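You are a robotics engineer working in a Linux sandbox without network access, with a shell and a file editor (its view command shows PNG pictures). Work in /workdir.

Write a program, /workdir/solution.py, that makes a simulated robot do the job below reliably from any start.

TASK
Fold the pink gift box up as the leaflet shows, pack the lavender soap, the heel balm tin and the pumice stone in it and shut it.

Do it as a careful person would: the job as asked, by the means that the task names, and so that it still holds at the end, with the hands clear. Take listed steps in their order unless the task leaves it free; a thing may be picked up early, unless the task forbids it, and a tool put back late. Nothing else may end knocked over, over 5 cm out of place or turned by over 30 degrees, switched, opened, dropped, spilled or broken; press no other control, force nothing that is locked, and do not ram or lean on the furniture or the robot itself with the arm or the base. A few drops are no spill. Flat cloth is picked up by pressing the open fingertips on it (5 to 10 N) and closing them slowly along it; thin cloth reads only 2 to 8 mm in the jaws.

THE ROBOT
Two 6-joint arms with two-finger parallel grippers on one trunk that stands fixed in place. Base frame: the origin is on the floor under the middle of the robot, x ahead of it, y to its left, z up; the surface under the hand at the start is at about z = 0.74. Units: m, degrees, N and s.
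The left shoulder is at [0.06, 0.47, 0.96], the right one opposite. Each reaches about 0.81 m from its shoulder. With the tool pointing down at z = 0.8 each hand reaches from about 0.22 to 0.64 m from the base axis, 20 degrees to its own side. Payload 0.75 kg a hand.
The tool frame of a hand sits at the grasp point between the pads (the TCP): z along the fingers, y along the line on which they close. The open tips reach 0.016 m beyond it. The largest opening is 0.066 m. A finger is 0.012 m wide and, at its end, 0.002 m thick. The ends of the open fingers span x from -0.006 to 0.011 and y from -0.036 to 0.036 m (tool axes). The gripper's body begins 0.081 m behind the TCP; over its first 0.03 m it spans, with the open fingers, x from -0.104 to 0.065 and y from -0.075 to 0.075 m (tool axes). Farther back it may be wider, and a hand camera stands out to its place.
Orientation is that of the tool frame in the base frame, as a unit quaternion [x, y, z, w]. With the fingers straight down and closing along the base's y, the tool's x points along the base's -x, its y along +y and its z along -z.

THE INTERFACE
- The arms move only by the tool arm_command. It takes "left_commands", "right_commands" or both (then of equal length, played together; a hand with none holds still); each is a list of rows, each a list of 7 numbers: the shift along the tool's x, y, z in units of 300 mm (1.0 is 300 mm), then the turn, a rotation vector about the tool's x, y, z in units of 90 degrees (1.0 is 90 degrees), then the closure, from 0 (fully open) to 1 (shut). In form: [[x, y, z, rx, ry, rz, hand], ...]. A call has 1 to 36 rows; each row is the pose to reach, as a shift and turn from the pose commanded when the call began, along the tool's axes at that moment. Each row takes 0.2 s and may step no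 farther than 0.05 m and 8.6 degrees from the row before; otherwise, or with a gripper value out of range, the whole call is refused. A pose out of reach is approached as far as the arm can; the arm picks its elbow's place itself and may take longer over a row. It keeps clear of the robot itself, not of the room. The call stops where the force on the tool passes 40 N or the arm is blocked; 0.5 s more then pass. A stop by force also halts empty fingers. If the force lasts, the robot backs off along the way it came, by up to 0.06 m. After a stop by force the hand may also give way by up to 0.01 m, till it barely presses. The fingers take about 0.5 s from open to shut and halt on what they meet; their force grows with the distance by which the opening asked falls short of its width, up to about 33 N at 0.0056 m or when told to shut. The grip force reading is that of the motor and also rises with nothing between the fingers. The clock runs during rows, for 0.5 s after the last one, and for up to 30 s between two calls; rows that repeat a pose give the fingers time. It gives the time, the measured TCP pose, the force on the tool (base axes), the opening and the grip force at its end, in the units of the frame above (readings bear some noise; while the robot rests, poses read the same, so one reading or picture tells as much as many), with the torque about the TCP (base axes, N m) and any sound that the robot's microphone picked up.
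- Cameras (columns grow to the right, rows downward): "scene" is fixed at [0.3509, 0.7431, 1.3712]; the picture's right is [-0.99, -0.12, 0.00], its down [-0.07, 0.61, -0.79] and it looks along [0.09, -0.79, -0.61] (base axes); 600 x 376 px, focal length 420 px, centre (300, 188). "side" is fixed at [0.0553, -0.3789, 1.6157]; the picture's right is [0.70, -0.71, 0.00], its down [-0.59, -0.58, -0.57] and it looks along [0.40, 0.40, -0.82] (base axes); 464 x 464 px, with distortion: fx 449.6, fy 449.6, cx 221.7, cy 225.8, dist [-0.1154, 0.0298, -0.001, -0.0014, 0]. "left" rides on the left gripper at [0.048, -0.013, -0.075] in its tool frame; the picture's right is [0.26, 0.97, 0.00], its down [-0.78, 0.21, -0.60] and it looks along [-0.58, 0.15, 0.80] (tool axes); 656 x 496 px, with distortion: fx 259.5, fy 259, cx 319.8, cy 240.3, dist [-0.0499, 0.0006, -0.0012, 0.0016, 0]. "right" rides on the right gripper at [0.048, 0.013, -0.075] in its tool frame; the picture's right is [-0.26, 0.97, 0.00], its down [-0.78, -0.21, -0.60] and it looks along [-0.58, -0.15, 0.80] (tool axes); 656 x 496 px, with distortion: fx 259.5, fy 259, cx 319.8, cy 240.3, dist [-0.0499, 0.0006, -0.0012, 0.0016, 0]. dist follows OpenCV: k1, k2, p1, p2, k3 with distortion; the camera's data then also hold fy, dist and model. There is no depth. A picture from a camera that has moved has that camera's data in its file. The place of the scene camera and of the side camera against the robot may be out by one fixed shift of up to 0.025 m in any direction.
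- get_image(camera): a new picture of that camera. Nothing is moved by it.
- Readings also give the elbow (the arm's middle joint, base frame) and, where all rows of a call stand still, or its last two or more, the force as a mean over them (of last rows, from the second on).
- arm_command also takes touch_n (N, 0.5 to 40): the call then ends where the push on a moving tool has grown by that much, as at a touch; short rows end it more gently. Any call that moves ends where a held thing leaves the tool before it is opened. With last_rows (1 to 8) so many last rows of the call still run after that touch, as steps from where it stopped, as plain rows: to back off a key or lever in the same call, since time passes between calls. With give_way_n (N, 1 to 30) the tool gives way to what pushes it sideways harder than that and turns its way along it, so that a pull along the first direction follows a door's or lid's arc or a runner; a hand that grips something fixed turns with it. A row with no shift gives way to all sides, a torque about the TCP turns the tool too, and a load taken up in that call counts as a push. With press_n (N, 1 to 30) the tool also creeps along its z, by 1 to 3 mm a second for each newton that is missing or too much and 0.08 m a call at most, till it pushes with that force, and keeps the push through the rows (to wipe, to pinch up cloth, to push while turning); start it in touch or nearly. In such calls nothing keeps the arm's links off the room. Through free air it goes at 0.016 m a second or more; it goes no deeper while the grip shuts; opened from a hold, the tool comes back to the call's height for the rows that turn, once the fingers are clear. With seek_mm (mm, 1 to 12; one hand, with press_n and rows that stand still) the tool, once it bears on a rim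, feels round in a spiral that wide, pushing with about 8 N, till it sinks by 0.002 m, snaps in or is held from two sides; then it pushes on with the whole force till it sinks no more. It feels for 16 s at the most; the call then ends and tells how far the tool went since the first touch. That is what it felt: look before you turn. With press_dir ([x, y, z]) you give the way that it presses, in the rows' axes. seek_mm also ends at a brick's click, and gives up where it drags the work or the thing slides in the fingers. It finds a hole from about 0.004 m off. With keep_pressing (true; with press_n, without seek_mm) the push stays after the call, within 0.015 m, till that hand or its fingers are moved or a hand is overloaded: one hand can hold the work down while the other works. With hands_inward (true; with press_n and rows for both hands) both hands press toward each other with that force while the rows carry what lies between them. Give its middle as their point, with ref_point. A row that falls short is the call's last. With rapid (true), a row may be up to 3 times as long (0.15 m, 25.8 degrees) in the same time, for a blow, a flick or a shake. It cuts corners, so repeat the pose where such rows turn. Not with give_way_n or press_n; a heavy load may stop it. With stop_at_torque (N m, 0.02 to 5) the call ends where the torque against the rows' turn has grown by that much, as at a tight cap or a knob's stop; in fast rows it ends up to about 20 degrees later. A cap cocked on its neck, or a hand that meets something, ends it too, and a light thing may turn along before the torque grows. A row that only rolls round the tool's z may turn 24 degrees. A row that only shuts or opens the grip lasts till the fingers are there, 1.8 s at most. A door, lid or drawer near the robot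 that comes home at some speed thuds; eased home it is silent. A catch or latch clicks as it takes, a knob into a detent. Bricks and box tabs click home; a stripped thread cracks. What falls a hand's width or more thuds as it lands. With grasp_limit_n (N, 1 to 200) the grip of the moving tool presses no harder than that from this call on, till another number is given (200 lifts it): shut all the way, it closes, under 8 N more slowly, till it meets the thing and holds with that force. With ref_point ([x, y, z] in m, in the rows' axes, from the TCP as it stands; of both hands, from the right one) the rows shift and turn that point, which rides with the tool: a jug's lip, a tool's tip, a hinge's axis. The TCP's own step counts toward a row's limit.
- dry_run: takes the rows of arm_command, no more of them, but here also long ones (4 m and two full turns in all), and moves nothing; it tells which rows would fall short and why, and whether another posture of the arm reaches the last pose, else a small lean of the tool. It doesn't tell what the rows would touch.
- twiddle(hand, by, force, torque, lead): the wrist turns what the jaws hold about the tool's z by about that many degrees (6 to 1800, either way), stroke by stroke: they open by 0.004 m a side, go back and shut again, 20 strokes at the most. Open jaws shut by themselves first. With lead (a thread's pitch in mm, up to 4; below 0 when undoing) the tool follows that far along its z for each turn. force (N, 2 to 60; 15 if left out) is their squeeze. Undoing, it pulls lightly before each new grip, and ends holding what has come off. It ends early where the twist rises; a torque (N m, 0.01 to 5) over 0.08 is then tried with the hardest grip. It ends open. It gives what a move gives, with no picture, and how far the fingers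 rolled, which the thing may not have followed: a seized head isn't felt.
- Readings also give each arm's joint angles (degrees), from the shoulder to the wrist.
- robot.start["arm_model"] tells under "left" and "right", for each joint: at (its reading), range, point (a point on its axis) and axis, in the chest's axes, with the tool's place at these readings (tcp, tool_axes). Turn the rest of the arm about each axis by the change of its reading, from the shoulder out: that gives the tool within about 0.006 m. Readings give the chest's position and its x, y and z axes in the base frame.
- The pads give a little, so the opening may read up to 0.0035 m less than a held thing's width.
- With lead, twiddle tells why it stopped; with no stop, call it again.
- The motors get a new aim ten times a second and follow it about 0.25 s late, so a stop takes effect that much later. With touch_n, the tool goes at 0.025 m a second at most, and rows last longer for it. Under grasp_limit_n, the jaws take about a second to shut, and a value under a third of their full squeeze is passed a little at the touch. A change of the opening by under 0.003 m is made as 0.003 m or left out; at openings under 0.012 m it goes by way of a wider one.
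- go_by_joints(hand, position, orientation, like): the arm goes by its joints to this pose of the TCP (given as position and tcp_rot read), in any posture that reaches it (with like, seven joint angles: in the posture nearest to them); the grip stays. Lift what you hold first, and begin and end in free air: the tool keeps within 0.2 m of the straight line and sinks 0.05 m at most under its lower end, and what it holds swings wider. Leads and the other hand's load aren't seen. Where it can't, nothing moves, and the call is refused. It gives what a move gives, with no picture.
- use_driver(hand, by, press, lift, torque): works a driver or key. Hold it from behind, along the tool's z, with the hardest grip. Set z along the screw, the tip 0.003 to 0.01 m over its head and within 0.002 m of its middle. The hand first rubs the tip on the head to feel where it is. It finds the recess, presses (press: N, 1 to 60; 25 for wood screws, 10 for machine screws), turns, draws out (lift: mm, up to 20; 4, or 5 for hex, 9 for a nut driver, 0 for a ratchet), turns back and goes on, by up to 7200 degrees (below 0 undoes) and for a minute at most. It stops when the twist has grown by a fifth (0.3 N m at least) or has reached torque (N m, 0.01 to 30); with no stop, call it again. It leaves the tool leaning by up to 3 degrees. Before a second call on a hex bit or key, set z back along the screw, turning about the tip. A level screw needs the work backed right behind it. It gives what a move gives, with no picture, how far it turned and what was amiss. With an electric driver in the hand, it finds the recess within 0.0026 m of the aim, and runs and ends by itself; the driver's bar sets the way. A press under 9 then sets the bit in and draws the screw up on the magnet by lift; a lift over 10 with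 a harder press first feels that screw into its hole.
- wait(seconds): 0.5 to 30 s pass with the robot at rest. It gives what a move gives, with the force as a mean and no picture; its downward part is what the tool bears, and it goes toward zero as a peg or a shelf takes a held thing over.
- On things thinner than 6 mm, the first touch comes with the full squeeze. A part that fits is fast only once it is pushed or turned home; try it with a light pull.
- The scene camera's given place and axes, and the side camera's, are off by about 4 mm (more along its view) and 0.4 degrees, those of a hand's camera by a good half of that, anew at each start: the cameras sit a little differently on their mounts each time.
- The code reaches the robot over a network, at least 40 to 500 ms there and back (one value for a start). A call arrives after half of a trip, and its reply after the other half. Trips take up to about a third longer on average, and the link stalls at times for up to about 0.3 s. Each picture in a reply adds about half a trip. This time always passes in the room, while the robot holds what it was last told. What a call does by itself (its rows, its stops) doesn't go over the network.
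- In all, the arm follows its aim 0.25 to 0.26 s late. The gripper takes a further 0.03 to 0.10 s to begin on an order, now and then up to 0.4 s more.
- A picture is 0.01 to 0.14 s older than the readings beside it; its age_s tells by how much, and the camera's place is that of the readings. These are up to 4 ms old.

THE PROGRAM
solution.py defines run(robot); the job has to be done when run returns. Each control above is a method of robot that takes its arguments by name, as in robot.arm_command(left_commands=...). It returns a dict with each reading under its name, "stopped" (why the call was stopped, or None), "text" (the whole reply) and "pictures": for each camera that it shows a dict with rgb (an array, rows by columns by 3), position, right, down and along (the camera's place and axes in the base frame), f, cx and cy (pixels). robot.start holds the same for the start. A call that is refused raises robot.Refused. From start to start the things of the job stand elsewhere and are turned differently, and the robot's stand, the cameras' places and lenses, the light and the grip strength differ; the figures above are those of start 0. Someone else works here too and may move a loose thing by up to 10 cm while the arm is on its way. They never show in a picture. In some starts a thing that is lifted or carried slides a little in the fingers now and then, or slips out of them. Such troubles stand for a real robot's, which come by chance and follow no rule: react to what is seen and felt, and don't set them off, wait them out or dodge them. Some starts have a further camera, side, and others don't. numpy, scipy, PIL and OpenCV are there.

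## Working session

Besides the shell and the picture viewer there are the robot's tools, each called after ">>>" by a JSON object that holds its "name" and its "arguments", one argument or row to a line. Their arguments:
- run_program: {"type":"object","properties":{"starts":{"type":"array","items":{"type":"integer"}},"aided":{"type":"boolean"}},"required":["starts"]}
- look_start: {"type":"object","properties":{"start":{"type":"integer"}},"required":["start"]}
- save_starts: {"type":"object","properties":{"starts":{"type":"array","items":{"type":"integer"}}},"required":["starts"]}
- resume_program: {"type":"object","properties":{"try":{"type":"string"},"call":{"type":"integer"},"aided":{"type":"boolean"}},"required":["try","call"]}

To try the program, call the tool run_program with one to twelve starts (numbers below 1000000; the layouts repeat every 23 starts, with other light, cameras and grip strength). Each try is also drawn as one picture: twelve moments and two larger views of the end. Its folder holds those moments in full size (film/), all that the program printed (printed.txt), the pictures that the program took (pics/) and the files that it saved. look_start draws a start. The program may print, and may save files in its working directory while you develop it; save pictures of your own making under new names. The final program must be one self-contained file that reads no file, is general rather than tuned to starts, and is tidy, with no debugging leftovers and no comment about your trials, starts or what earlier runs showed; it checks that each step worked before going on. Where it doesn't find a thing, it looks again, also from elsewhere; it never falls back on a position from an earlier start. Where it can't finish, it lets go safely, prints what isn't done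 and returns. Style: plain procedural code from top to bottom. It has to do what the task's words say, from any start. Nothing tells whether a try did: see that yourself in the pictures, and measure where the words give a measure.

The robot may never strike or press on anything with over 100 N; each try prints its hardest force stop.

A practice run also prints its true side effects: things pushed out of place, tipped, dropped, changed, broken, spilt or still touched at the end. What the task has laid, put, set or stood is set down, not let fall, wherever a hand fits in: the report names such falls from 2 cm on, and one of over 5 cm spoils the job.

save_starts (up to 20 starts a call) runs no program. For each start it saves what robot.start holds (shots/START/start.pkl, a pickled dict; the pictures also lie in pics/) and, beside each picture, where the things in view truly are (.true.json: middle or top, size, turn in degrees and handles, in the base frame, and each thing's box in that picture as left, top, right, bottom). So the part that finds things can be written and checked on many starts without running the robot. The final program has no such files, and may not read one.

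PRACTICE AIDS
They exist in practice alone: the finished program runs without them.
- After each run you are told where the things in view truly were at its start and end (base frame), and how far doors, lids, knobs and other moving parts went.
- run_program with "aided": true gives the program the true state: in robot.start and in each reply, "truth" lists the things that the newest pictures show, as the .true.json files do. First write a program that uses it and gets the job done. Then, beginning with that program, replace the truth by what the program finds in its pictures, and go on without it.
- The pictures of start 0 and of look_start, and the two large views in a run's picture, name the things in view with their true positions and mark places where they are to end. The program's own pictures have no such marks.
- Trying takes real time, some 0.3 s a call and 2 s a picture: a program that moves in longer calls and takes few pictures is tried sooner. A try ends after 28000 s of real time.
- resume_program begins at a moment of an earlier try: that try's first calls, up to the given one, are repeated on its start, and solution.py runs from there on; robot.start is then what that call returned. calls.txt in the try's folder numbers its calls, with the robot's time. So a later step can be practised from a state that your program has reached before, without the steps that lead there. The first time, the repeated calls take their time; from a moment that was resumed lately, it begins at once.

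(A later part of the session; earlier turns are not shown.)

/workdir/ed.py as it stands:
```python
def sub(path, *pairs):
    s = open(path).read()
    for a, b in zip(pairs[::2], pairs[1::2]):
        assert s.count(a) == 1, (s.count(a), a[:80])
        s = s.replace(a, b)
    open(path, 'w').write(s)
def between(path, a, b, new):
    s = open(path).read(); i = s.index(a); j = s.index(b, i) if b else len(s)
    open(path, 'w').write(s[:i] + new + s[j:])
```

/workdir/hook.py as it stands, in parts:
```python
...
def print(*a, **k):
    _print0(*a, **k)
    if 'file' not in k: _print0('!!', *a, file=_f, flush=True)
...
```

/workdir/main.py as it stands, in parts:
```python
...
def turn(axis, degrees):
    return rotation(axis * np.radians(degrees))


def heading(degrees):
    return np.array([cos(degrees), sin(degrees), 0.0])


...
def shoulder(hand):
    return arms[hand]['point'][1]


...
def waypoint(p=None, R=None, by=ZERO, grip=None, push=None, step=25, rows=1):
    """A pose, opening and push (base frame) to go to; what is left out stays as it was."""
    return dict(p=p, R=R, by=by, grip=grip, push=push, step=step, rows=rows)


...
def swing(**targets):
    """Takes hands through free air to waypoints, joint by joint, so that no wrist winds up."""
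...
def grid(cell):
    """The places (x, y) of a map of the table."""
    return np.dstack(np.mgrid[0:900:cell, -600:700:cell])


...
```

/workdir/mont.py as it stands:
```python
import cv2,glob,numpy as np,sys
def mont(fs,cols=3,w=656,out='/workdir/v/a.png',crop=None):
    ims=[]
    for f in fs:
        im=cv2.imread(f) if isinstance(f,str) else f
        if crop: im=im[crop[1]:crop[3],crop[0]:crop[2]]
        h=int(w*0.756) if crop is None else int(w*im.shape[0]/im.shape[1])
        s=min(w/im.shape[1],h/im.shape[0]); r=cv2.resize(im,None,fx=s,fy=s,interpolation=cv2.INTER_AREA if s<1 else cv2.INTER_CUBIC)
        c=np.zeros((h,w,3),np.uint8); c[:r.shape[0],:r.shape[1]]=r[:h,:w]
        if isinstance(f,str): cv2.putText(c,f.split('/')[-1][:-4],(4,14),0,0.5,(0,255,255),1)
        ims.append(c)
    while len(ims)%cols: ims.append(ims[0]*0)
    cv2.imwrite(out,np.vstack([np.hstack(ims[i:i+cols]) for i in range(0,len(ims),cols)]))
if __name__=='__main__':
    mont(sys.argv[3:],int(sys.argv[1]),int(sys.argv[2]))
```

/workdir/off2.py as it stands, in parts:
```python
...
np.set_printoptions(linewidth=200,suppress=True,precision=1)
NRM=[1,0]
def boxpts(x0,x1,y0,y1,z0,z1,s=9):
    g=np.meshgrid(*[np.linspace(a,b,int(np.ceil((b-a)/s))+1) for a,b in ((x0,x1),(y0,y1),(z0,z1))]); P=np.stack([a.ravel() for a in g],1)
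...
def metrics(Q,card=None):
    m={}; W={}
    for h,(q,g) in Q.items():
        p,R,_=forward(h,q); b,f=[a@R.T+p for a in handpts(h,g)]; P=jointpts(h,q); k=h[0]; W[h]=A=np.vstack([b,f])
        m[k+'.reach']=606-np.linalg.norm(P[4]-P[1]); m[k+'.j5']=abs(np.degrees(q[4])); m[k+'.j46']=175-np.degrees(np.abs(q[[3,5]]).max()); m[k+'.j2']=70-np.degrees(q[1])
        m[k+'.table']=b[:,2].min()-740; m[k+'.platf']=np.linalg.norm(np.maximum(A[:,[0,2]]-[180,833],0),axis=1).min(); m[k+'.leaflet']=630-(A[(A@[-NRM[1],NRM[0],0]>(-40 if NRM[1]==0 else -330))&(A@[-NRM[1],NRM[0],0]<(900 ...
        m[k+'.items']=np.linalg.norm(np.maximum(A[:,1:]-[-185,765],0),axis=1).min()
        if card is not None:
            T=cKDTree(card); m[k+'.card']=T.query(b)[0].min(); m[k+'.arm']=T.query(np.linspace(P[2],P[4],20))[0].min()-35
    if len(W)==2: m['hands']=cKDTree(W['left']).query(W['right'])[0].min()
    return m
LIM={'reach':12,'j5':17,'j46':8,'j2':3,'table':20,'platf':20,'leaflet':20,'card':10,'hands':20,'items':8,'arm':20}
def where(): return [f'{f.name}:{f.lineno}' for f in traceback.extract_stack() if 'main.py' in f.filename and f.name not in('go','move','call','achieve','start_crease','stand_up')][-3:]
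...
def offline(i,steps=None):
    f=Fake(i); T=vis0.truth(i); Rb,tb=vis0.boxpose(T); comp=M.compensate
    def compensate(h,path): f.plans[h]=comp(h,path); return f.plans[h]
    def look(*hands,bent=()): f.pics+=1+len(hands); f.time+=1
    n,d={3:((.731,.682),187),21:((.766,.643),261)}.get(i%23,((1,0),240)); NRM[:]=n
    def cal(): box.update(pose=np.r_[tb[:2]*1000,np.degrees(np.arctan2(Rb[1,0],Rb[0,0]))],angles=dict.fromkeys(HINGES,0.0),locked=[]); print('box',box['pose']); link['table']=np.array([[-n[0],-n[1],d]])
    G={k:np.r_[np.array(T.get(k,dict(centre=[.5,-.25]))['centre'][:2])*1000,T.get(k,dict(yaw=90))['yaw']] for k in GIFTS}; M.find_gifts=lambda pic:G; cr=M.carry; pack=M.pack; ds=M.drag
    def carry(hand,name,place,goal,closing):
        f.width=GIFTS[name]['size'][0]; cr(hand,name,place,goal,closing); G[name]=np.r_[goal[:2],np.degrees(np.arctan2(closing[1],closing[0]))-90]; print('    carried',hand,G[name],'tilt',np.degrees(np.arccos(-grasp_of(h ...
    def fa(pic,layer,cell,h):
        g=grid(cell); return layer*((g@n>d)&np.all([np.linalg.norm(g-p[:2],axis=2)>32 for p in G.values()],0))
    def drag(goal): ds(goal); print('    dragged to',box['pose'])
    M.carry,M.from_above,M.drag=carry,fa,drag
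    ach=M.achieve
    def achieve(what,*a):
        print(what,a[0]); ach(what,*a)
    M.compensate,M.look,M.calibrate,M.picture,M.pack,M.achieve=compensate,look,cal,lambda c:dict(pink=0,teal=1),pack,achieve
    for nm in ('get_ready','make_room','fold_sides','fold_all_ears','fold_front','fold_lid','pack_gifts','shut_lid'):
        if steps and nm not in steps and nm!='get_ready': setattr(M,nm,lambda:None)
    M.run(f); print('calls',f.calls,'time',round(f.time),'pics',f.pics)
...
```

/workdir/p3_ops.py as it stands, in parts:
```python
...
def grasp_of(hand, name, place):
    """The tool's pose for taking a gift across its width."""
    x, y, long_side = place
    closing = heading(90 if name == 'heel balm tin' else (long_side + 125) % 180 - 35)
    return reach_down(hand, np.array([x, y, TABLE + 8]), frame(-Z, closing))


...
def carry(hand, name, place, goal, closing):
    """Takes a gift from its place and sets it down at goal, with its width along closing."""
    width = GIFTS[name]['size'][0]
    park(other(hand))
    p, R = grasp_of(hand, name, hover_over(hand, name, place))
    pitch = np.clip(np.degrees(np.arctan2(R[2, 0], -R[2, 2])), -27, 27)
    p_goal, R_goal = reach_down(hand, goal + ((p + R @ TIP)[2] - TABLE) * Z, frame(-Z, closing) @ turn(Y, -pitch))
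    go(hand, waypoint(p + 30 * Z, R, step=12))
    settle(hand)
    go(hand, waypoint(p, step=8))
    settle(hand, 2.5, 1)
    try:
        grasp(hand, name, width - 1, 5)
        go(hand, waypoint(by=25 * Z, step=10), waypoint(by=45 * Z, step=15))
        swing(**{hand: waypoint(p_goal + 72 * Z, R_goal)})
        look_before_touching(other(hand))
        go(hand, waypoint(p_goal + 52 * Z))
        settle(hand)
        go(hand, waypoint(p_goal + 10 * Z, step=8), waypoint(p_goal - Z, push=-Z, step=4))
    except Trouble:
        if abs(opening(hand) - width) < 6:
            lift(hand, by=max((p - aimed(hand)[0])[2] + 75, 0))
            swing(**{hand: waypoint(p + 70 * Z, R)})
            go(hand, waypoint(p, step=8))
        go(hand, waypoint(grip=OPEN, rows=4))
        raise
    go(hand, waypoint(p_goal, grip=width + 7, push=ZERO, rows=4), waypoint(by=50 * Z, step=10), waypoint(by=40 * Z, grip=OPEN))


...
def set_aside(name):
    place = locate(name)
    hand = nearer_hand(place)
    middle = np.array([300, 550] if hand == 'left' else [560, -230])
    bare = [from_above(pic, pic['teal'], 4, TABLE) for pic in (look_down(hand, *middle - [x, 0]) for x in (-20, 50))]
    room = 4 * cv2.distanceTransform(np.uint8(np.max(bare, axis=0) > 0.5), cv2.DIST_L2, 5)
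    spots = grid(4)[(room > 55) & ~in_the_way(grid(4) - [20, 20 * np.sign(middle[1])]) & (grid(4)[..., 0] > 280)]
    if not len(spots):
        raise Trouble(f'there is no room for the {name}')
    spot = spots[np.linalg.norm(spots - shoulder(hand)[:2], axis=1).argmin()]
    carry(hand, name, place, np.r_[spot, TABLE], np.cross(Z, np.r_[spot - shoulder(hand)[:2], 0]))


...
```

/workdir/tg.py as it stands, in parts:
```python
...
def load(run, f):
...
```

```bash
cd /workdir && ls shots | tr '\n' ' '; ls shots/21 shots/21/pics; python3 - <<'E'
import json,glob
for s in (21,3,6):
    seen={}
    for f in glob.glob(f'/workdir/shots/{s}/pics/*.true.json'):
        d=json.load(open(f))
        L=d if isinstance(d,list) else d.get('things',d)
        for t in L: seen[t['name']]=t
    print(s)
    for n,t in seen.items():
        if not n.startswith('pink gift box '): print('  ',{k:v for k,v in t.items() if k not in('box',)})
E
python3 mont.py 2 700 shots/21/pics/000_scene.png shots/3/pics/000_scene.png shots/21/pics/000_left.png shots/3/pics/000_left.png
```

```text
0 1 10 11 12 13 14 15 16 17 18 19 2 20 21 22 23 24 25 26 27 28 29 3 30 31 32 33 34 35 36 37 38 39 4 5 6 7 8 9 shots/21:
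pics
start.pkl

shots/21/pics:
000_left.json
000_left.png
000_left.true.json
000_right.json
000_right.png
000_right.true.json
000_scene.json
000_scene.png
000_scene.true.json
000_side.json
000_side.png
000_side.true.json
21
   {'name': 'pink gift box', 'centre': [0.35, 0.18, 0.741], 'size': [0.183, 0.153, 0.003], 'yaw': 48.0, 'tilt': 0, 'foot_top_z': [0.74, 0.743]}
   {'name': 'lavender soap', 'centre': [0.659, 0.107, 0.752], 'size': [0.072, 0.046, 0.025], 'yaw': -21.0, 'tilt': 0, 'foot_top_z': [0.74, 0.765]}
   {'name': 'heel balm tin', 'centre': [0.574, 0.221, 0.752], 'size': [0.052, 0.049, 0.024], 'yaw': -49.0, 'tilt': 0, 'foot_top_z': [0.74, 0.764]}
   {'name': 'pumice stone', 'centre': [0.503, -0.048, 0.751], 'size': [0.062, 0.041, 0.022], 'yaw': -38.0, 'tilt': 0, 'foot_top_z': [0.74, 0.762]}
   {'name': 'leaflet', 'centre': [0.637, 0.409, 0.873], 'size': [0.42, 0.193, 0.265], 'yaw': -40.0, 'tilt': 0, 'foot_top_z': [0.74, 1.005]}
3
   {'name': 'pink gift box', 'centre': [0.343, 0.138, 0.741], 'size': [0.183, 0.153, 0.003], 'yaw': 72.0, 'tilt': 0, 'foot_top_z': [0.74, 0.743]}
   {'name': 'lavender soap', 'centre': [0.598, 0.068, 0.752], 'size': [0.072, 0.046, 0.025], 'yaw': -15.0, 'tilt': 0, 'foot_top_z': [0.74, 0.765]}
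   {'name': 'heel balm tin', 'centre': [0.581, -0.033, 0.752], 'size': [0.052, 0.049, 0.024], 'yaw': -48.0, 'tilt': 0, 'foot_top_z': [0.74, 0.764]}
   {'name': 'pumice stone', 'centre': [0.543, -0.108, 0.751], 'size': [0.062, 0.041, 0.022], 'yaw': -39.0, 'tilt': 0, 'foot_top_z': [0.74, 0.762]}
   {'name': 'leaflet', 'centre': [0.65, 0.4, 0.873], 'size': [0.42, 0.193, 0.265], 'yaw': -43.0, 'tilt': 0, 'foot_top_z': [0.74, 1.005]}
6
   {'name': 'pink gift box', 'centre': [0.462, -0.007, 0.741], 'size': [0.183, 0.153, 0.003], 'yaw': 1.0, 'tilt': 0, 'foot_top_z': [0.74, 0.743]}
   {'name': 'lavender soap', 'centre': [0.606, -0.235, 0.752], 'size': [0.072, 0.046, 0.025], 'yaw': -60.0, 'tilt': 0, 'foot_top_z': [0.74, 0.765]}
   {'name': 'heel balm tin', 'centre': [0.452, -0.24, 0.752], 'size': [0.052, 0.049, 0.024], 'yaw': -107.0, 'tilt': 0, 'foot_top_z': [0.74, 0.764]}
   {'name': 'pumice stone', 'centre': [0.298, -0.241, 0.751], 'size': [0.062, 0.041, 0.022], 'yaw': -73.0, 'tilt': 0, 'foot_top_z': [0.74, 0.762]}
```

View /workdir/v/a.png

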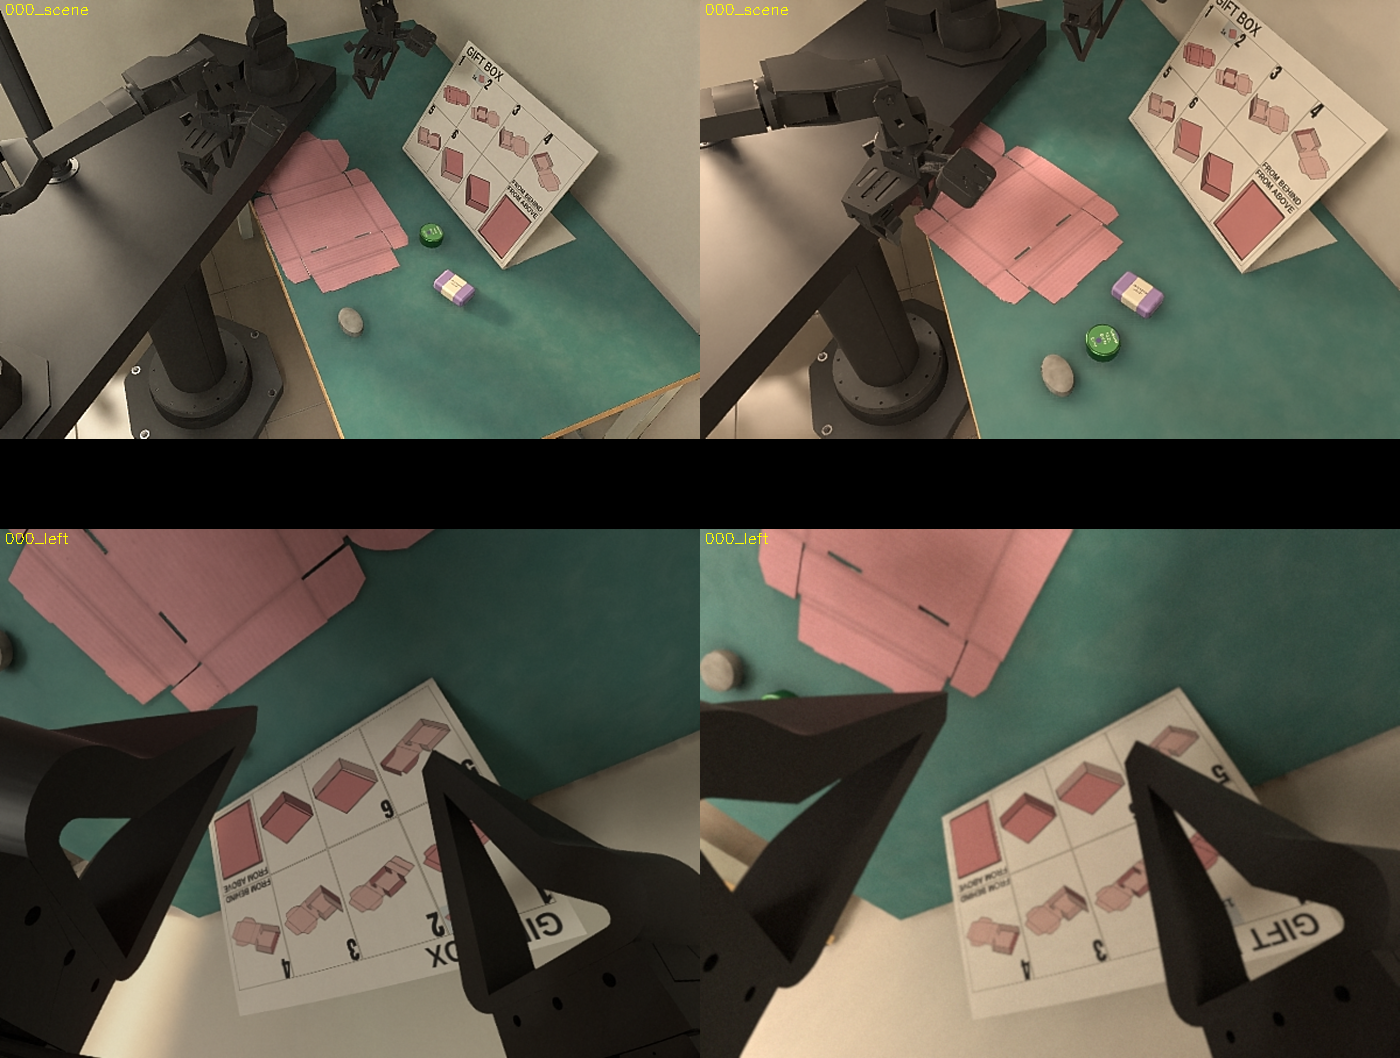

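```bash
cd /workdir && cat t6.py | head -30; python3 - <<'E'
import json,numpy as np
# leaflet corners from the scene picture of start 21 / 3 (pixel coordinates in the 700-wide montage)
for s,pts in ((21,dict(footL=(403,150),footR=(505,268),topL=(469,41),topR=(598,152),e1=(256,207),e2=(341,438))),(3,dict(footL=(1129-700,119),footR=(1242-700,272),topR=(1387-700,130),e1=(921-700,235),e2=(979-700,438)))):
    c=json.load(open(f'shots/{s}/pics/000_scene.json'))
    R=np.column_stack([c['right'],c['down'],c['along']]); t=np.array(c['position'])*1000
    for n,(u,v) in pts.items():
        d=R@[(u*600/700-c['cx'])/c['f'],(v*600/700-c['cy'])/c['f'],1]; z=1005 if 'top' in n else 740
        print(s,n,(t+d*(z-t[2])/d[2]).round())
E
```

```text
import pickle, numpy as np, sys
exec(open('main.py').read())
ims=[]
for s in map(int,sys.argv[1:]):
    class R_: start=pickle.load(open(f'shots/{s}/start.pkl','rb'))
    connect(R_); call=lambda name,camera: R_.start
    pics=[picture(c) for c in ('scene','left','right')]
    teal=np.max([from_above(p,p['teal'],2,TABLE) for p in pics],0)>0.5; pink=np.max([from_above(p,p['pink'],2,TABLE) for p in pics],0)>0.5
    im=np.zeros(teal.shape+(3,),np.uint8)+60; im[teal]=(110,110,0); im[pink]=(120,120,255)
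    P=lambda x,y:(int((y+600)/2),int(x/2))
    for x in range(0,900,100): cv2.line(im,P(x,-600),P(x,650),(90,90,90),1)
    for y in range(-600,650,100): cv2.line(im,P(0,y),P(900,y),(90,90,90) if y else (255,255,255),1)
    box.update(pose=np.array([405.,40,0]),angles=dict.fromkeys(HINGES,0.))
    for p in outline(present_shape())[0]: cv2.circle(im,P(*p[:2]),0,(0,255,255),1)
    for y in (470,-470): cv2.circle(im,P(60,y),325,(0,255,0),1)
    ims.append(im[::-1,::-1])
    print(s,[(x,int(np.flatnonzero((teal|pink)[x//2])[0]*2-600)) for x in (250,300,350,400,450,500,550,600,650)])
cv2.imwrite('v/a.png',np.hstack(ims))
21 footL [411. 492. 740.]
21 footR [732. 224. 740.]
21 topL [ 510.  603. 1005.]
21 topR [ 828.  326. 1005.]
21 e1 [174. 174. 740.]
21 e2 [ 568. -238.  740.]
3 footL [415. 470. 740.]
3 footR [720. 188. 740.]
3 topR [ 820.  284. 1005.]
3 e1 [205.  21. 740.]
3 e2 [ 473. -231.  740.]
```

```bash
cd /workdir && python3 - <<'E'
from ed import *
s=open('off2.py').read()
a=s.index("m[k+'.leaflet']="); b=s.index("\n",a)
s=s[:a]+"m[k+'.leaflet']=LEAF[0].query(np.vstack([A,np.linspace(P[3],P[4],5)]))[0].min()"+s[b:]
s=s.replace("NRM=[1,0]\n","NRM=[1,0]; LEAF=[]\n")
s=s.replace("NRM[:]=n\n","NRM[:]=n\n    a,b,c={3:((415,470),(720,188),(100,96)),21:((411,492),(732,224),(98,106))}.get(i%23,((630,600),(630,-40),(140,0))); LEAF.append(cKDTree([np.r_[np.array(a)+u*(np.array(b)-a)+v*np.array(c),740+265*v] for u in np.linspace(0,1,100) for v in np.linspace(0,1,60)]))\n")
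s=s.replace("'leaflet':20","'leaflet':30")
open('off2.py','w').write(s)
E
(python3 off2.py 21 > o21.txt 2>&1 & python3 off2.py 3 > o3.txt 2>&1 & wait); for f in o21 o3; do sed -e "s/'run:[0-9]*', //" $f.txt | cut -c1-170 | grep -E "leaflet|^set|^pack|^shut|carried|Stop|Trace|Error"; echo; done
```

```text
setting the heel balm tin aside None
  tight ['set_aside:1277', 'carry:1247', 'swing:404'] {'l.leaflet': 14}
    carried left [284.  512.   10.6] tilt 0.0 [  0.   0. -57.]
setting the pumice stone aside None
    carried right [ 600.  -224.    24.5] tilt 8.0 [  4.4   2.  -56.8]
packing the heel balm tin [417.9  14.1   0. ]
    carried left [371.9  -3.9   0. ] tilt 0.0 [  0.  -0. -57.]
packing the pumice stone [417.9  14.1   0. ]
    carried right [459.9  -4.9   0. ] tilt 4.0 [  3.8   9.  -56.2]
packing the lavender soap [417.9  14.1   0. ]
    carried left [417.9  49.1   0. ] tilt 38.0 [-17.6  -9.7 -53.3]
shutting the lid None

setting the heel balm tin aside None
    carried right [ 536.  -220.    27.7] tilt 30.0 [ -8.6  -4.5 -56.2]
setting the pumice stone aside None
    carried right [ 596.  -284.    19.1] tilt 6.0 [ -1.4  -0.5 -57. ]
setting the lavender soap aside None
  tight ['carry:1237', 'hover_over:1222', 'swing:404'] {'l.leaflet': 20}
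  tight ['set_aside:1277', 'carry:1247', 'swing:404'] {'l.leaflet': 1}
  tight ['make_room:1412', 'set_aside:1277', 'carry:1249'] {'l.leaflet': 6}
  tight ['make_room:1412', 'set_aside:1277', 'carry:1251'] {'l.leaflet': 4}
  tight ['make_room:1412', 'set_aside:1277', 'carry:1259'] {'l.leaflet': 5}
    carried left [284.  512.   10.6] tilt 28.0 [-24.8  -4.7 -51.1]
  tight ['survey:679', 'park:426', 'swing:404'] {'l.leaflet': 17}
packing the heel balm tin [382.3 -36.7   0. ]
    carried right [336.3 -54.7   0. ] tilt 0.0 [  0.   0. -57.]
packing the pumice stone [382.3 -36.7   0. ]
    carried right [424.3 -55.7   0. ] tilt 0.0 [  0.   0. -57.]
packing the lavender soap [382.3 -36.7   0. ]
  tight ['pack:1288', 'carry:1247', 'swing:404'] {'l.leaflet': 27}
    carried left [382.3  -1.7   0. ] tilt 0.0 [  0.  -0. -57.]
shutting the lid None
```

```bash
cd /workdir && python3 - <<'E'
from ed import *
sub('p3_ops.py',"turn(Y, -pitch)","turn(Y, pitch)")
E
./mk 99 None "['']"; (python3 off2.py 21 > o21.txt 2>&1 & python3 off2.py 3 > o3.txt 2>&1 & wait); for f in o21 o3; do sed -e "s/'run:[0-9]*', //" $f.txt | cut -c1-170 | grep -E "leaflet|^set|^pack|^shut|carr|Stop|Trace|Error"; echo; done
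```

```text
setting the heel balm tin aside None
  tight ['set_aside:1277', 'carry:1247', 'swing:404'] {'l.leaflet': 14}
    carried left [284.  512.   10.6] tilt 0.0 [  0.   0. -57.]
setting the pumice stone aside None
    carried right [ 600.  -224.    24.5] tilt 8.0 [  4.7   2.1 -56.8]
packing the heel balm tin [417.9  14.1   0. ]
    carried left [371.9  -3.9   0. ] tilt 0.0 [  0.  -0. -57.]
packing the pumice stone [417.9  14.1   0. ]
    carried right [459.9  -4.9   0. ] tilt 4.0 [  9.1   6.  -55.9]
packing the lavender soap [417.9  14.1   0. ]
    carried left [417.9  49.1   0. ] tilt 38.0 [ 25.9  -0.  -50.8]
shutting the lid None

setting the heel balm tin aside None
    carried right [ 536.  -220.    27.7] tilt 30.0 [ 20.4  10.7 -52.1]
setting the pumice stone aside None
    carried right [ 596.  -284.    19.1] tilt 6.0 [  1.4   0.5 -57. ]
setting the lavender soap aside None
  tight ['carry:1237', 'hover_over:1222', 'swing:404'] {'l.leaflet': 20}
setting the lavender soap aside: the left hand cannot reach [284. 512. 751.]
  tight ['carry:1237', 'hover_over:1222', 'swing:404'] {'l.leaflet': 20}
setting the lavender soap aside: the left hand cannot reach [284. 512. 751.]
  tight ['carry:1237', 'hover_over:1222', 'swing:404'] {'l.leaflet': 20}
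setting the lavender soap aside: the left hand cannot reach [284. 512. 751.]
  tight ['carry:1237', 'hover_over:1222', 'swing:404'] {'l.leaflet': 20}
setting the lavender soap aside: the left hand cannot reach [284. 512. 751.]
  tight ['carry:1237', 'hover_over:1222', 'swing:404'] {'l.leaflet': 20}
setting the lavender soap aside: the left hand cannot reach [284. 512. 751.]
Stopped at: setting the lavender soap aside. Not done: making room, folding the sides, folding the ears, folding the front wall, folding the lid, packing the gifts, shutt
```

```bash
cd /workdir && python3 - <<'E'
from ed import *
sub('p3_ops.py',"np.cross(Z, np.r_[spot - shoulder(hand)[:2], 0]))","np.cross(Z, np.r_[spot, 0]))", "(grid(4)[..., 0] > 280)","(grid(4)[..., 0] > 310)")
E
./mk 99 None "['']"; (python3 off2.py 21 make_room pack_gifts > o21.txt 2>&1 & python3 off2.py 3 make_room pack_gifts > o3.txt 2>&1 & wait); for f in o21 o3; do sed -e "s/'run:[0-9]*', //" $f.txt | cut -c1-170 | grep -E "leaflet|^set|^pack|^shut|carr|Stop|Trace|Error"; echo; done
```

```text
setting the heel balm tin aside None
  tight ['set_aside:1277', 'carry:1247', 'swing:404'] {'l.leaflet': 1}
    carried left [312.  512.   58.6] tilt 0.0 [  0.   0. -57.]
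setting the pumice stone aside None
    carried right [ 600.  -224.   -20.5] tilt 8.0 [  4.7   1.2 -56.8]
packing the heel balm tin [417.9  14.1   0. ]
  tight ['pack_gifts:1454', 'pack:1288', 'carry:1242'] {'l.leaflet': 18}
  tight ['pack:1288', 'carry:1245', 'grasp:369'] {'l.leaflet': 18}
  tight ['pack_gifts:1454', 'pack:1288', 'carry:1246'] {'l.leaflet': 22}
    carried left [371.9  -3.9   0. ] tilt 0.0 [  0.  -0. -57.]
packing the pumice stone [417.9  14.1   0. ]
    carried right [459.9  -4.9   0. ] tilt 4.0 [  8.    6.  -56.1]
packing the lavender soap [417.9  14.1   0. ]
    carried left [417.9  49.1   0. ] tilt 38.0 [ 25.9  -0.  -50.8]

setting the heel balm tin aside None
    carried right [ 536.  -220.   -22.3] tilt 30.0 [ 21.3  -8.8 -52.1]
setting the pumice stone aside None
    carried right [ 596.  -284.   -25.5] tilt 6.0 [  1.3  -0.6 -57. ]
setting the lavender soap aside None
  tight ['carry:1237', 'hover_over:1222', 'swing:404'] {'l.leaflet': 20}
    carried left [312.  512.   58.6] tilt 28.0 [ 13.1  21.6 -51.1]
packing the heel balm tin [382.3 -36.7   0. ]
    carried right [336.3 -54.7   0. ] tilt 0.0 [  0.   0. -57.]
packing the pumice stone [382.3 -36.7   0. ]
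    carried right [424.3 -55.7   0. ] tilt 0.0 [  0.   0. -57.]
packing the lavender soap [382.3 -36.7   0. ]
    carried left [382.3  -1.7   0. ] tilt 0.0 [  0.  -0. -57.]
```

```bash
cd /workdir && python3 - <<'E'
from ed import *
sub('p3_ops.py',"""        swing(**{hand: waypoint(p_goal + 72 * Z, R_goal)})
""","""        for via in np.linspace(p, p_goal, 2 + int(np.linalg.norm(p_goal - p) / 350))[1:]:
            swing(**{hand: waypoint(via + 72 * Z, R_goal)})
""",
"heading(90 if name == 'heel balm tin' else","heading(90 + np.degrees(np.arctan2(max(y, 0), x)) if name == 'heel balm tin' else",
"(grid(4)[..., 0] > 310)","(grid(4)[..., 0] > 295)")
E
./mk 99 None "['']"; (python3 off2.py 21 make_room pack_gifts > o21.txt 2>&1 & python3 off2.py 3 make_room pack_gifts > o3.txt 2>&1 & wait); for f in o21 o3; do sed -e "s/'run:[0-9]*', //" $f.txt | cut -c1-170 | grep -E "leaflet|^set|^pack|^shut|carr|Stop|Trace|Error"; echo; done
```

```text
setting the heel balm tin aside None
  tight ['carry:1237', 'hover_over:1222', 'swing:404'] {'l.leaflet': 25}
  tight ['set_aside:1278', 'carry:1248', 'swing:404'] {'l.leaflet': 28}
    carried left [296. 512.  60.] tilt 0.0 [  0.   0. -57.]
setting the pumice stone aside None
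    carried right [ 600.  -224.   -20.5] tilt 8.0 [  4.7   1.2 -56.8]
packing the heel balm tin [417.9  14.1   0. ]
    carried left [371.9  -3.9   0. ] tilt 0.0 [  0.  -0. -57.]
packing the pumice stone [417.9  14.1   0. ]
    carried right [459.9  -4.9   0. ] tilt 4.0 [  8.    6.  -56.1]
packing the lavender soap [417.9  14.1   0. ]
    carried left [417.9  49.1   0. ] tilt 38.0 [ 25.9  -0.  -50.8]

setting the heel balm tin aside None
    carried right [ 536.  -220.   -22.3] tilt 30.0 [ 21.3  -8.8 -52.1]
setting the pumice stone aside None
    carried right [ 596.  -284.   -25.5] tilt 6.0 [  1.3  -0.6 -57. ]
setting the lavender soap aside None
  tight ['carry:1237', 'hover_over:1222', 'swing:404'] {'l.leaflet': 20}
  tight ['make_room:1413', 'set_aside:1278', 'carry:1252'] {'l.platf': 17}
  tight ['make_room:1413', 'set_aside:1278', 'carry:1260'] {'l.platf': 17}
    carried left [296. 512.  60.] tilt 28.0 [ 12.6  21.8 -51.1]
packing the heel balm tin [382.3 -36.7   0. ]
    carried right [336.3 -54.7   0. ] tilt 0.0 [  0.   0. -57.]
packing the pumice stone [382.3 -36.7   0. ]
    carried right [424.3 -55.7   0. ] tilt 0.0 [  0.   0. -57.]
packing the lavender soap [382.3 -36.7   0. ]
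    carried left [382.3  -1.7   0. ] tilt 0.0 [  0.  -0. -57.]
```

```bash
cd /workdir && sed -i 's/(grid(4)\[..., 0\] > 295)/(grid(4)[..., 0] > 302)/' p3_ops.py && ./mk 99 None "['']"; cat L; cat S
```

```text
#!/bin/bash
# ./L pattern [width] [regex of move lines to show]
for d in $(ls -d /workdir/runs/${1}*); do echo "=== $(basename $d)"; sed 's/  */ /g; s/\[ /[/g; s/ \]/]/g; s/array//g; s/\([0-9]\)\.\([] ]\)/\1\2/g; s/; the commanded pose.*//; s/ (the readings.*//' $d/log.txt | awk -v p="${3:-NONE}" '!/^ \. / || $0 ~ p' | sed -E 's/^ \. ([0-9]+) [a-z_]+\//.\1 /' | cut -c1-${2:-120}; done
#!/bin/bash
# ./S dir step regex [width] : compact view of one step
./L $1 220 "$3" | awk '/^===/{n++} n==1' | awk -v s="^S$2 " '$0 ~ s {p=1; print; next} /^S[0-9]/ {p=0} p' | sed -E "s/ ($3) / /; s/ tip / /; s/ err / /; s/ F / /; s/lock_front|fold_front\///g" | cut -c1-${4:-140}
```

>>> {"name": "run_program", "arguments": {
  "starts": [3,21,17,18],
  "aided": true
}}

```text
start 3: the program ran to its end; ended at 1049 s after 618 calls; force stops 0; side effects: gift box on the floor; gift balm on the floor; gift pumice on the floor; picture: runs/050_start3/film.png
truly, at the start (base frame, m): pink gift box middle [0.343, 0.138, 0.741], turned 72.0 degrees; lavender soap middle [0.598, 0.068, 0.752], turned -15.0 degrees; pink gift box inside top [0.342, 0.138, 0.743], turned 72.0 degrees; heel balm tin middle [0.581, -0.033, 0.752], turned -48.0 degrees; pumice stone middle [0.543, -0.108, 0.751], turned -39.0 degrees; pink gift box left front ear middle [0.405, -0.004, 0.741], turned to -0.0 degrees (shut 90.0, open 0.0); pink gift box left side middle [0.307, 0.028, 0.741], turned to 0.0 degrees (shut 90.0, open 0.0); pink gift box right side middle [0.379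, 0.248, 0.741], turned to 0.0 degrees (shut 90.0, open 0.0); pink gift box right front ear middle [0.476, 0.216, 0.741], turned to -0.0 degrees (shut 90.0, open 0.0); pink gift box left back ear middle [0.212, 0.059, 0.741], turned to 0.0 degrees (shut 90.0, open 0.0); pink gift box right back ear middle [0.284, 0.279, 0.741], turned to 0.0 degrees (shut 90.0, open 0.0); pink gift box front wall middle [0.439, 0.106, 0.741], turned to -0.0 degrees (shut 90.0, open 0.0); leaflet middle [0.65, 0.4, 0.873], turned -43.0 degrees; pink gift box wall top middle [0.465, 0.098, 0.741], turned to -0.0 degrees (shut 90.0, open 0.0); pink gift box inner wall middle [0.491, 0.09, 0.741], turned to -0.0 degrees (shut 90.0, open 0.0); pink gift box back wall middle [0.247, 0.169, 0.741], turned to -0.0 degrees (shut 90.0, open 0.0)
truly, at the end (base frame, m): 
truly, parts that move: pink gift box left front ear turns from 90 (shut) to 0 (open) degrees: -0 at the start, -34 to 147.6 on the way, 89.6 at the end; pink gift box left side turns from 90 (shut) to 0 (open) degrees: 0 at the start, 0 to 148.1 on the way, 90.1 at the end; pink gift box right side turns from 90 (shut) to 0 (open) degrees: 0 at the start, 0 to 143 on the way, 89.8 at the end; pink gift box right front ear turns from 90 (shut) to 0 (open) degrees: -0 at the start, -19.1 to 146.9 on the way, 89.6 at the end; pink gift box left back ear turns from 90 (shut) to 0 (open) degrees: 0 at the start, -33.9 to 147.4 on the way, 84.7 at the end; pink gift box right back ear turns from 90 (shut) to 0 (open) degrees: 0 at the start, -19 to 146.8 on the way, 84.3 at the end; pink gift box front wall turns from 90 (shut) to 0 (open) degrees: -0 at the start, -0 to 90.7 on the way, 89.4 at the end; pink gift box wall top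 turns from 90 (shut) to 0 (open) degrees: -0 at the start, -0 to 97.9 on the way, 84.1 at the end
packing the lavender soap: the box is not seen clearly
Looking again: the box is not seen clearly
Looking again: the box is not seen clearly
Looking again: the box is not seen clearly
Stopped at: the box cannot be made out. Not done: packing the gifts, shutting the box

start 21: the program ran to its end; ended at 1013 s after 598 calls; force stops 0; side effects: none; picture: runs/050_start21/film.png
truly, at the start (base frame, m): pink gift box middle [0.35, 0.18, 0.741], turned 48.0 degrees; lavender soap middle [0.659, 0.107, 0.752], turned -21.0 degrees; pink gift box inside top [0.349, 0.181, 0.743], turned 48.0 degrees; heel balm tin middle [0.574, 0.221, 0.752], turned -49.0 degrees; pumice stone middle [0.503, -0.048, 0.751], turned -38.0 degrees; pink gift box right back ear middle [0.354, 0.333, 0.741], turned to 0.0 degrees (shut 90.0, open 0.0); pink gift box right side middle [0.428, 0.265, 0.741], turned to 0.0 degrees (shut 90.0, open 0.0); pink gift box right lid wing middle [0.274, 0.392, 0.741], turned to 0.0 degrees (shut 90.0, open 0.0); pink gift box back wall middle [0.276, 0.248, 0.741], turned to -0.0 degrees (shut 90.0, open 0.0); leaflet middle [0.637, 0.409, 0.873], turned -40.0 degrees; pink gift box right front ear middle [0.504, 0.196, 0.741], turned to -0.0 degrees (shut 90.0, open 0.0); pink gift box lid middle [0.205, 0.312, 0.741], turned to 0.0 degrees (shut 90.0, open 0.0); pink gift box left front ear middle [0.348, 0.025, 0.741], turned to -0.0 degrees (shut 90.0, open 0.0); pink gift box front wall middle [0.424, 0.112, 0.741], turned to -0.0 degrees (shut 90.0, open 0.0); pink gift box left side middle [0.272, 0.094, 0.741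], turned to 0.0 degrees (shut 90.0, open 0.0); pink gift box wall top middle [0.445, 0.093, 0.741], turned to -0.0 degrees (shut 90.0, open 0.0)
truly, at the end (base frame, m): pink gift box middle [0.349, -0.391, 0.059], turned -128.0 degrees; lavender soap middle [0.659, 0.107, 0.752], turned -21.0 degrees; pink gift box inside top [0.348, -0.39, 0.058], turned -128.0 degrees; heel balm tin middle [0.295, 0.511, 0.752], turned -12.0 degrees; pumice stone middle [0.684, -0.27, 0.751], turned 57.0 degrees; leaflet middle [0.637, 0.409, 0.873], turned -40.0 degrees
truly, parts that move: pink gift box right back ear turns from 90 (shut) to 0 (open) degrees: 0 at the start, -26 to 147.2 on the way, 84.6 at the end; pink gift box right side turns from 90 (shut) to 0 (open) degrees: 0 at the start, 0 to 145.6 on the way, 89.7 at the end; pink gift box right lid wing turns from 90 (shut) to 0 (open) degrees: 0 at the start, 0 to 163.4 on the way, 96.3 at the end; pink gift box back wall turns from 90 (shut) to 0 (open) degrees: -0 at the start, -1 to 24.5 on the way, 16.6 at the end; pink gift box right front ear turns from 90 (shut) to 0 (open) degrees: -0 at the start, -26.1 to 145.8 on the way, 89.6 at the end; pink gift box lid turns from 90 (shut) to 0 (open) degrees: 0 at the start, -1.4 to 1.6 on the way, -0.9 at the end; pink gift box left front ear turns from 90 (shut) to 0 (open) degrees: -0 at the start, -47.9 to 147.8 on the way, 89.6 at the end; pink gift box front wall turns from 90 (shut) to 0 (open) degrees: -0 at the start, -0 to 90.6 on the way, 89.4 at the end
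setting the pumice stone aside: stopped in row 6 (right hand): the held thing left the tool; the commanded pose is now the measured one
packing the heel balm tin: the box is not seen clearly
Looking again: the box is not seen clearly
Looking again: the box is not seen clearly
Looking again: the box is not seen clearly
Stopped at: the box cannot be made out. Not done: packing the gifts, shutting the box

start 17: the program ran to its end; ended at 1188 s after 508 calls; force stops 0; side effects: none; picture: runs/050_start17/film.png
truly, at the start (base frame, m): pink gift box middle [0.459, 0.005, 0.741], turned -17.0 degrees; lavender soap middle [0.587, -0.311, 0.752], turned -90.0 degrees; pink gift box inside top [0.459, 0.007, 0.743], turned -17.0 degrees; heel balm tin middle [0.493, -0.271, 0.752], turned -67.0 degrees; pumice stone middle [0.361, -0.238, 0.751], turned -113.0 degrees; pink gift box left side middle [0.348, 0.038, 0.741], turned to 0.0 degrees (shut 90.0, open 0.0); pink gift box left front ear middle [0.319, -0.06, 0.741], turned to -0.0 degrees (shut 90.0, open 0.0); pink gift box left back ear middle [0.377, 0.134, 0.741], turned to 0.0 degrees (shut 90.0, open 0.0); pink gift box front wall middle [0.43, -0.091, 0.741], turned to -0.0 degrees (shut 90.0, open 0.0); pink gift box back wall middle [0.488, 0.102, 0.741], turned to -0.0 degrees (shut 90.0, open 0.0); pink gift box wall top middle [0.422, -0.118, 0.741], turned to -0.0 degrees (shut 90.0, open 0.0); pink gift box inner wall middle [0.414, -0.143, 0.741], turned to 0.0 degrees (shut 90.0, open 0.0); pink gift box left lid wing middle [0.415, 0.226, 0.741], turned to 0.0 degrees (shut 90.0, open 0.0); pink gift box right side middle [0.57, -0.028, 0.741], turned to 0.0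 degrees (shut 90.0, open 0.0); pink gift box lid middle [0.515, 0.193, 0.741], turned to 0.0 degrees (shut 90.0, open 0.0); pink gift box right front ear middle [0.54, -0.126, 0.741], turned to -0.0 degrees (shut 90.0, open 0.0)
truly, at the end (base frame, m): pink gift box middle [0.377, -0.027, 0.741], turned 1.0 degrees; lavender soap middle [0.378, 0.005, 0.755], turned 0.0 degrees; pink gift box inside top [0.377, -0.025, 0.743], turned 1.0 degrees; heel balm tin middle [0.328, -0.049, 0.755], turned -68.0 degrees; pumice stone middle [0.42, -0.049, 0.754], turned -1.0 degrees; pink gift box wall top middle [0.378, -0.1, 0.79], turned to 89.9 degrees (shut 90.0, open 0.0); pink gift box front wall middle [0.378, -0.103, 0.766], turned to 89.4 degrees (shut 90.0, open 0.0); pink gift box inner wall middle [0.378, -0.096, 0.766], turned to 89.3 degrees (shut 90.0, open 0.0); pink gift box lid flap middle [0.378, -0.092, 0.768], turned to 86.3 degrees (shut 90.0, open 0.0); pink gift box right front ear middle [0.441, -0.099, 0.766], turned to 89.6 degrees (shut 90.0, open 0.0); pink gift box left front ear middle [0.316, -0.101, 0.766], turned to 89.6 degrees (shut 90.0, open 0.0); pink gift box lid middle [0.377, -0.019, 0.788], turned to 93.4 degrees (shut 90.0, open 0.0); pink gift box right lid wing middle [0.462, -0.02, 0.77], turned to 96.7 degrees (shut 90.0, open 0.0); pink gift box right side middle [0.468, -0.025, 0.766], turned to 89.9 degrees (shut 90.0, open 0.0); pink gift box left lid wing middle [0.29, -0.024, 0.77], turned to 90.8 degrees (shut 90.0, open 0.0); pink gift box left side middle [0.285, -0.029, 0.766], turned to 89.7 degrees (shut 90.0, open 0.0)
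truly, parts that move: pink gift box left side turns from 90 (shut) to 0 (open) degrees: 0 at the start, 0 to 146.7 on the way, 89.7 at the end; pink gift box left front ear turns from 90 (shut) to 0 (open) degrees: -0 at the start, -27.9 to 148.1 on the way, 89.6 at the end; pink gift box left back ear turns from 90 (shut) to 0 (open) degrees: 0 at the start, -27.9 to 147.6 on the way, 90 at the end; pink gift box front wall turns from 90 (shut) to 0 (open) degrees: -0 at the start, -0 to 90.6 on the way, 89.4 at the end; pink gift box back wall turns from 90 (shut) to 0 (open) degrees: -0 at the start, -0.3 to 90.5 on the way, 90.5 at the end; pink gift box wall top turns from 90 (shut) to 0 (open) degrees: -0 at the start, -0 to 98.5 on the way, 89.9 at the end; pink gift box inner wall turns from 90 (shut) to 0 (open) degrees: 0 at the start, 0 to 109.7 on the way, 89.3 at the end; pink gift box left lid wing turns from 90 (shut) to 0 (open) degrees: 0 at the start, 0 to 154.1 on the way, 90.8 at the end
The box is folded, packed and shut.

start 18: the program ran to its end; ended at 947 s after 518 calls; force stops 0; side effects: none; picture: runs/050_start18/film.png
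truly, at the start (base frame, m): pink gift box middle [0.461, 0.028, 0.741], turned -8.0 degrees; lavender soap middle [0.497, -0.349, 0.752], turned -72.0 degrees; pink gift box inside top [0.461, 0.03, 0.743], turned -8.0 degrees; heel balm tin middle [0.561, -0.229, 0.752], turned -70.0 degrees; pumice stone middle [0.378, -0.257, 0.751], turned -83.0 degrees; pink gift box left side middle [0.347, 0.044, 0.741], turned to 0.0 degrees (shut 90.0, open 0.0); pink gift box left front ear middle [0.333, -0.058, 0.741], turned to -0.0 degrees (shut 90.0, open 0.0); pink gift box left back ear middle [0.36, 0.143, 0.741], turned to 0.0 degrees (shut 90.0, open 0.0); pink gift box front wall middle [0.448, -0.072, 0.741], turned to -0.0 degrees (shut 90.0, open 0.0); pink gift box back wall middle [0.475, 0.128, 0.741], turned to -0.0 degrees (shut 90.0, open 0.0); pink gift box wall top middle [0.444, -0.099, 0.741], turned to -0.0 degrees (shut 90.0, open 0.0); pink gift box inner wall middle [0.441, -0.126, 0.741], turned to 0.0 degrees (shut 90.0, open 0.0); pink gift box left lid wing middle [0.383, 0.24, 0.741], turned to 0.0 degrees (shut 90.0, open 0.0); pink gift box right side middle [0.576, 0.013, 0.741], turned to 0.0 degrees (shut 90.0, open 0.0); pink gift box lid middle [0.487, 0.223, 0.741], turned to 0.0 degrees (shut 90.0, open 0.0); pink gift box right front ear middle [0.562, -0.089, 0.741], turned to -0.0 degrees (shut 90.0, open 0.0)
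truly, at the end (base frame, m): pink gift box middle [0.378, -0.024, 0.741], turned 1.0 degrees; pink gift box inside top [0.378, -0.022, 0.743], turned 1.0 degrees; heel balm tin middle [0.33, -0.046, 0.755], turned -70.0 degrees; pumice stone middle [0.422, -0.047, 0.754], turned -1.0 degrees; pink gift box wall top middle [0.379, -0.097, 0.789], turned to 92.1 degrees (shut 90.0, open 0.0); pink gift box front wall middle [0.379, -0.101, 0.766], turned to 89.4 degrees (shut 90.0, open 0.0); pink gift box lid flap middle [0.379, -0.089, 0.769], turned to 86.6 degrees (shut 90.0, open 0.0); pink gift box inner wall middle [0.379, -0.094, 0.766], turned to 87.1 degrees (shut 90.0, open 0.0); pink gift box right front ear middle [0.441, -0.096, 0.766], turned to 89.6 degrees (shut 90.0, open 0.0); pink gift box left front ear middle [0.317, -0.098, 0.766], turned to 89.6 degrees (shut 90.0, open 0.0); pink gift box lid middle [0.378, -0.017, 0.789], turned to 93.0 degrees (shut 90.0, open 0.0); pink gift box right lid wing middle [0.464, -0.019, 0.771], turned to 93.2 degrees (shut 90.0, open 0.0); pink gift box back wall middle [0.377, 0.054, 0.766], turned to 87.4 degrees (shut 90.0, open 0.0); pink gift box right side middle [0.47, -0.023, 0.766], turned to 89.9 degrees (shut 90.0, open 0.0); pink gift box left lid wing middle [0.291, -0.021, 0.771], turned to 88.7 degrees (shut 90.0, open 0.0); pink gift box left side middle [0.286, -0.025, 0.766], turned to 89.7 degrees (shut 90.0, open 0.0)
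truly, parts that move: pink gift box left side turns from 90 (shut) to 0 (open) degrees: 0 at the start, 0 to 147.4 on the way, 89.7 at the end; pink gift box left front ear turns from 90 (shut) to 0 (open) degrees: -0 at the start, -30.9 to 148 on the way, 89.6 at the end; pink gift box left back ear turns from 90 (shut) to 0 (open) degrees: 0 at the start, -30.9 to 147.2 on the way, 90 at the end; pink gift box front wall turns from 90 (shut) to 0 (open) degrees: -0 at the start, -0 to 90.9 on the way, 89.4 at the end; pink gift box back wall turns from 90 (shut) to 0 (open) degrees: -0 at the start, -2.3 to 90.5 on the way, 87.4 at the end; pink gift box wall top turns from 90 (shut) to 0 (open) degrees: -0 at the start, -0 to 98.6 on the way, 92.1 at the end; pink gift box inner wall turns from 90 (shut) to 0 (open) degrees: 0 at the start, 0 to 109.8 on the way, 87.1 at the end; pink gift box left lid wing turns from 90 (shut) to 0 (open) degrees: 0 at the start, 0 to 151.2 on the way, 88.7 at the end
The box is folded, packed and shut.
```

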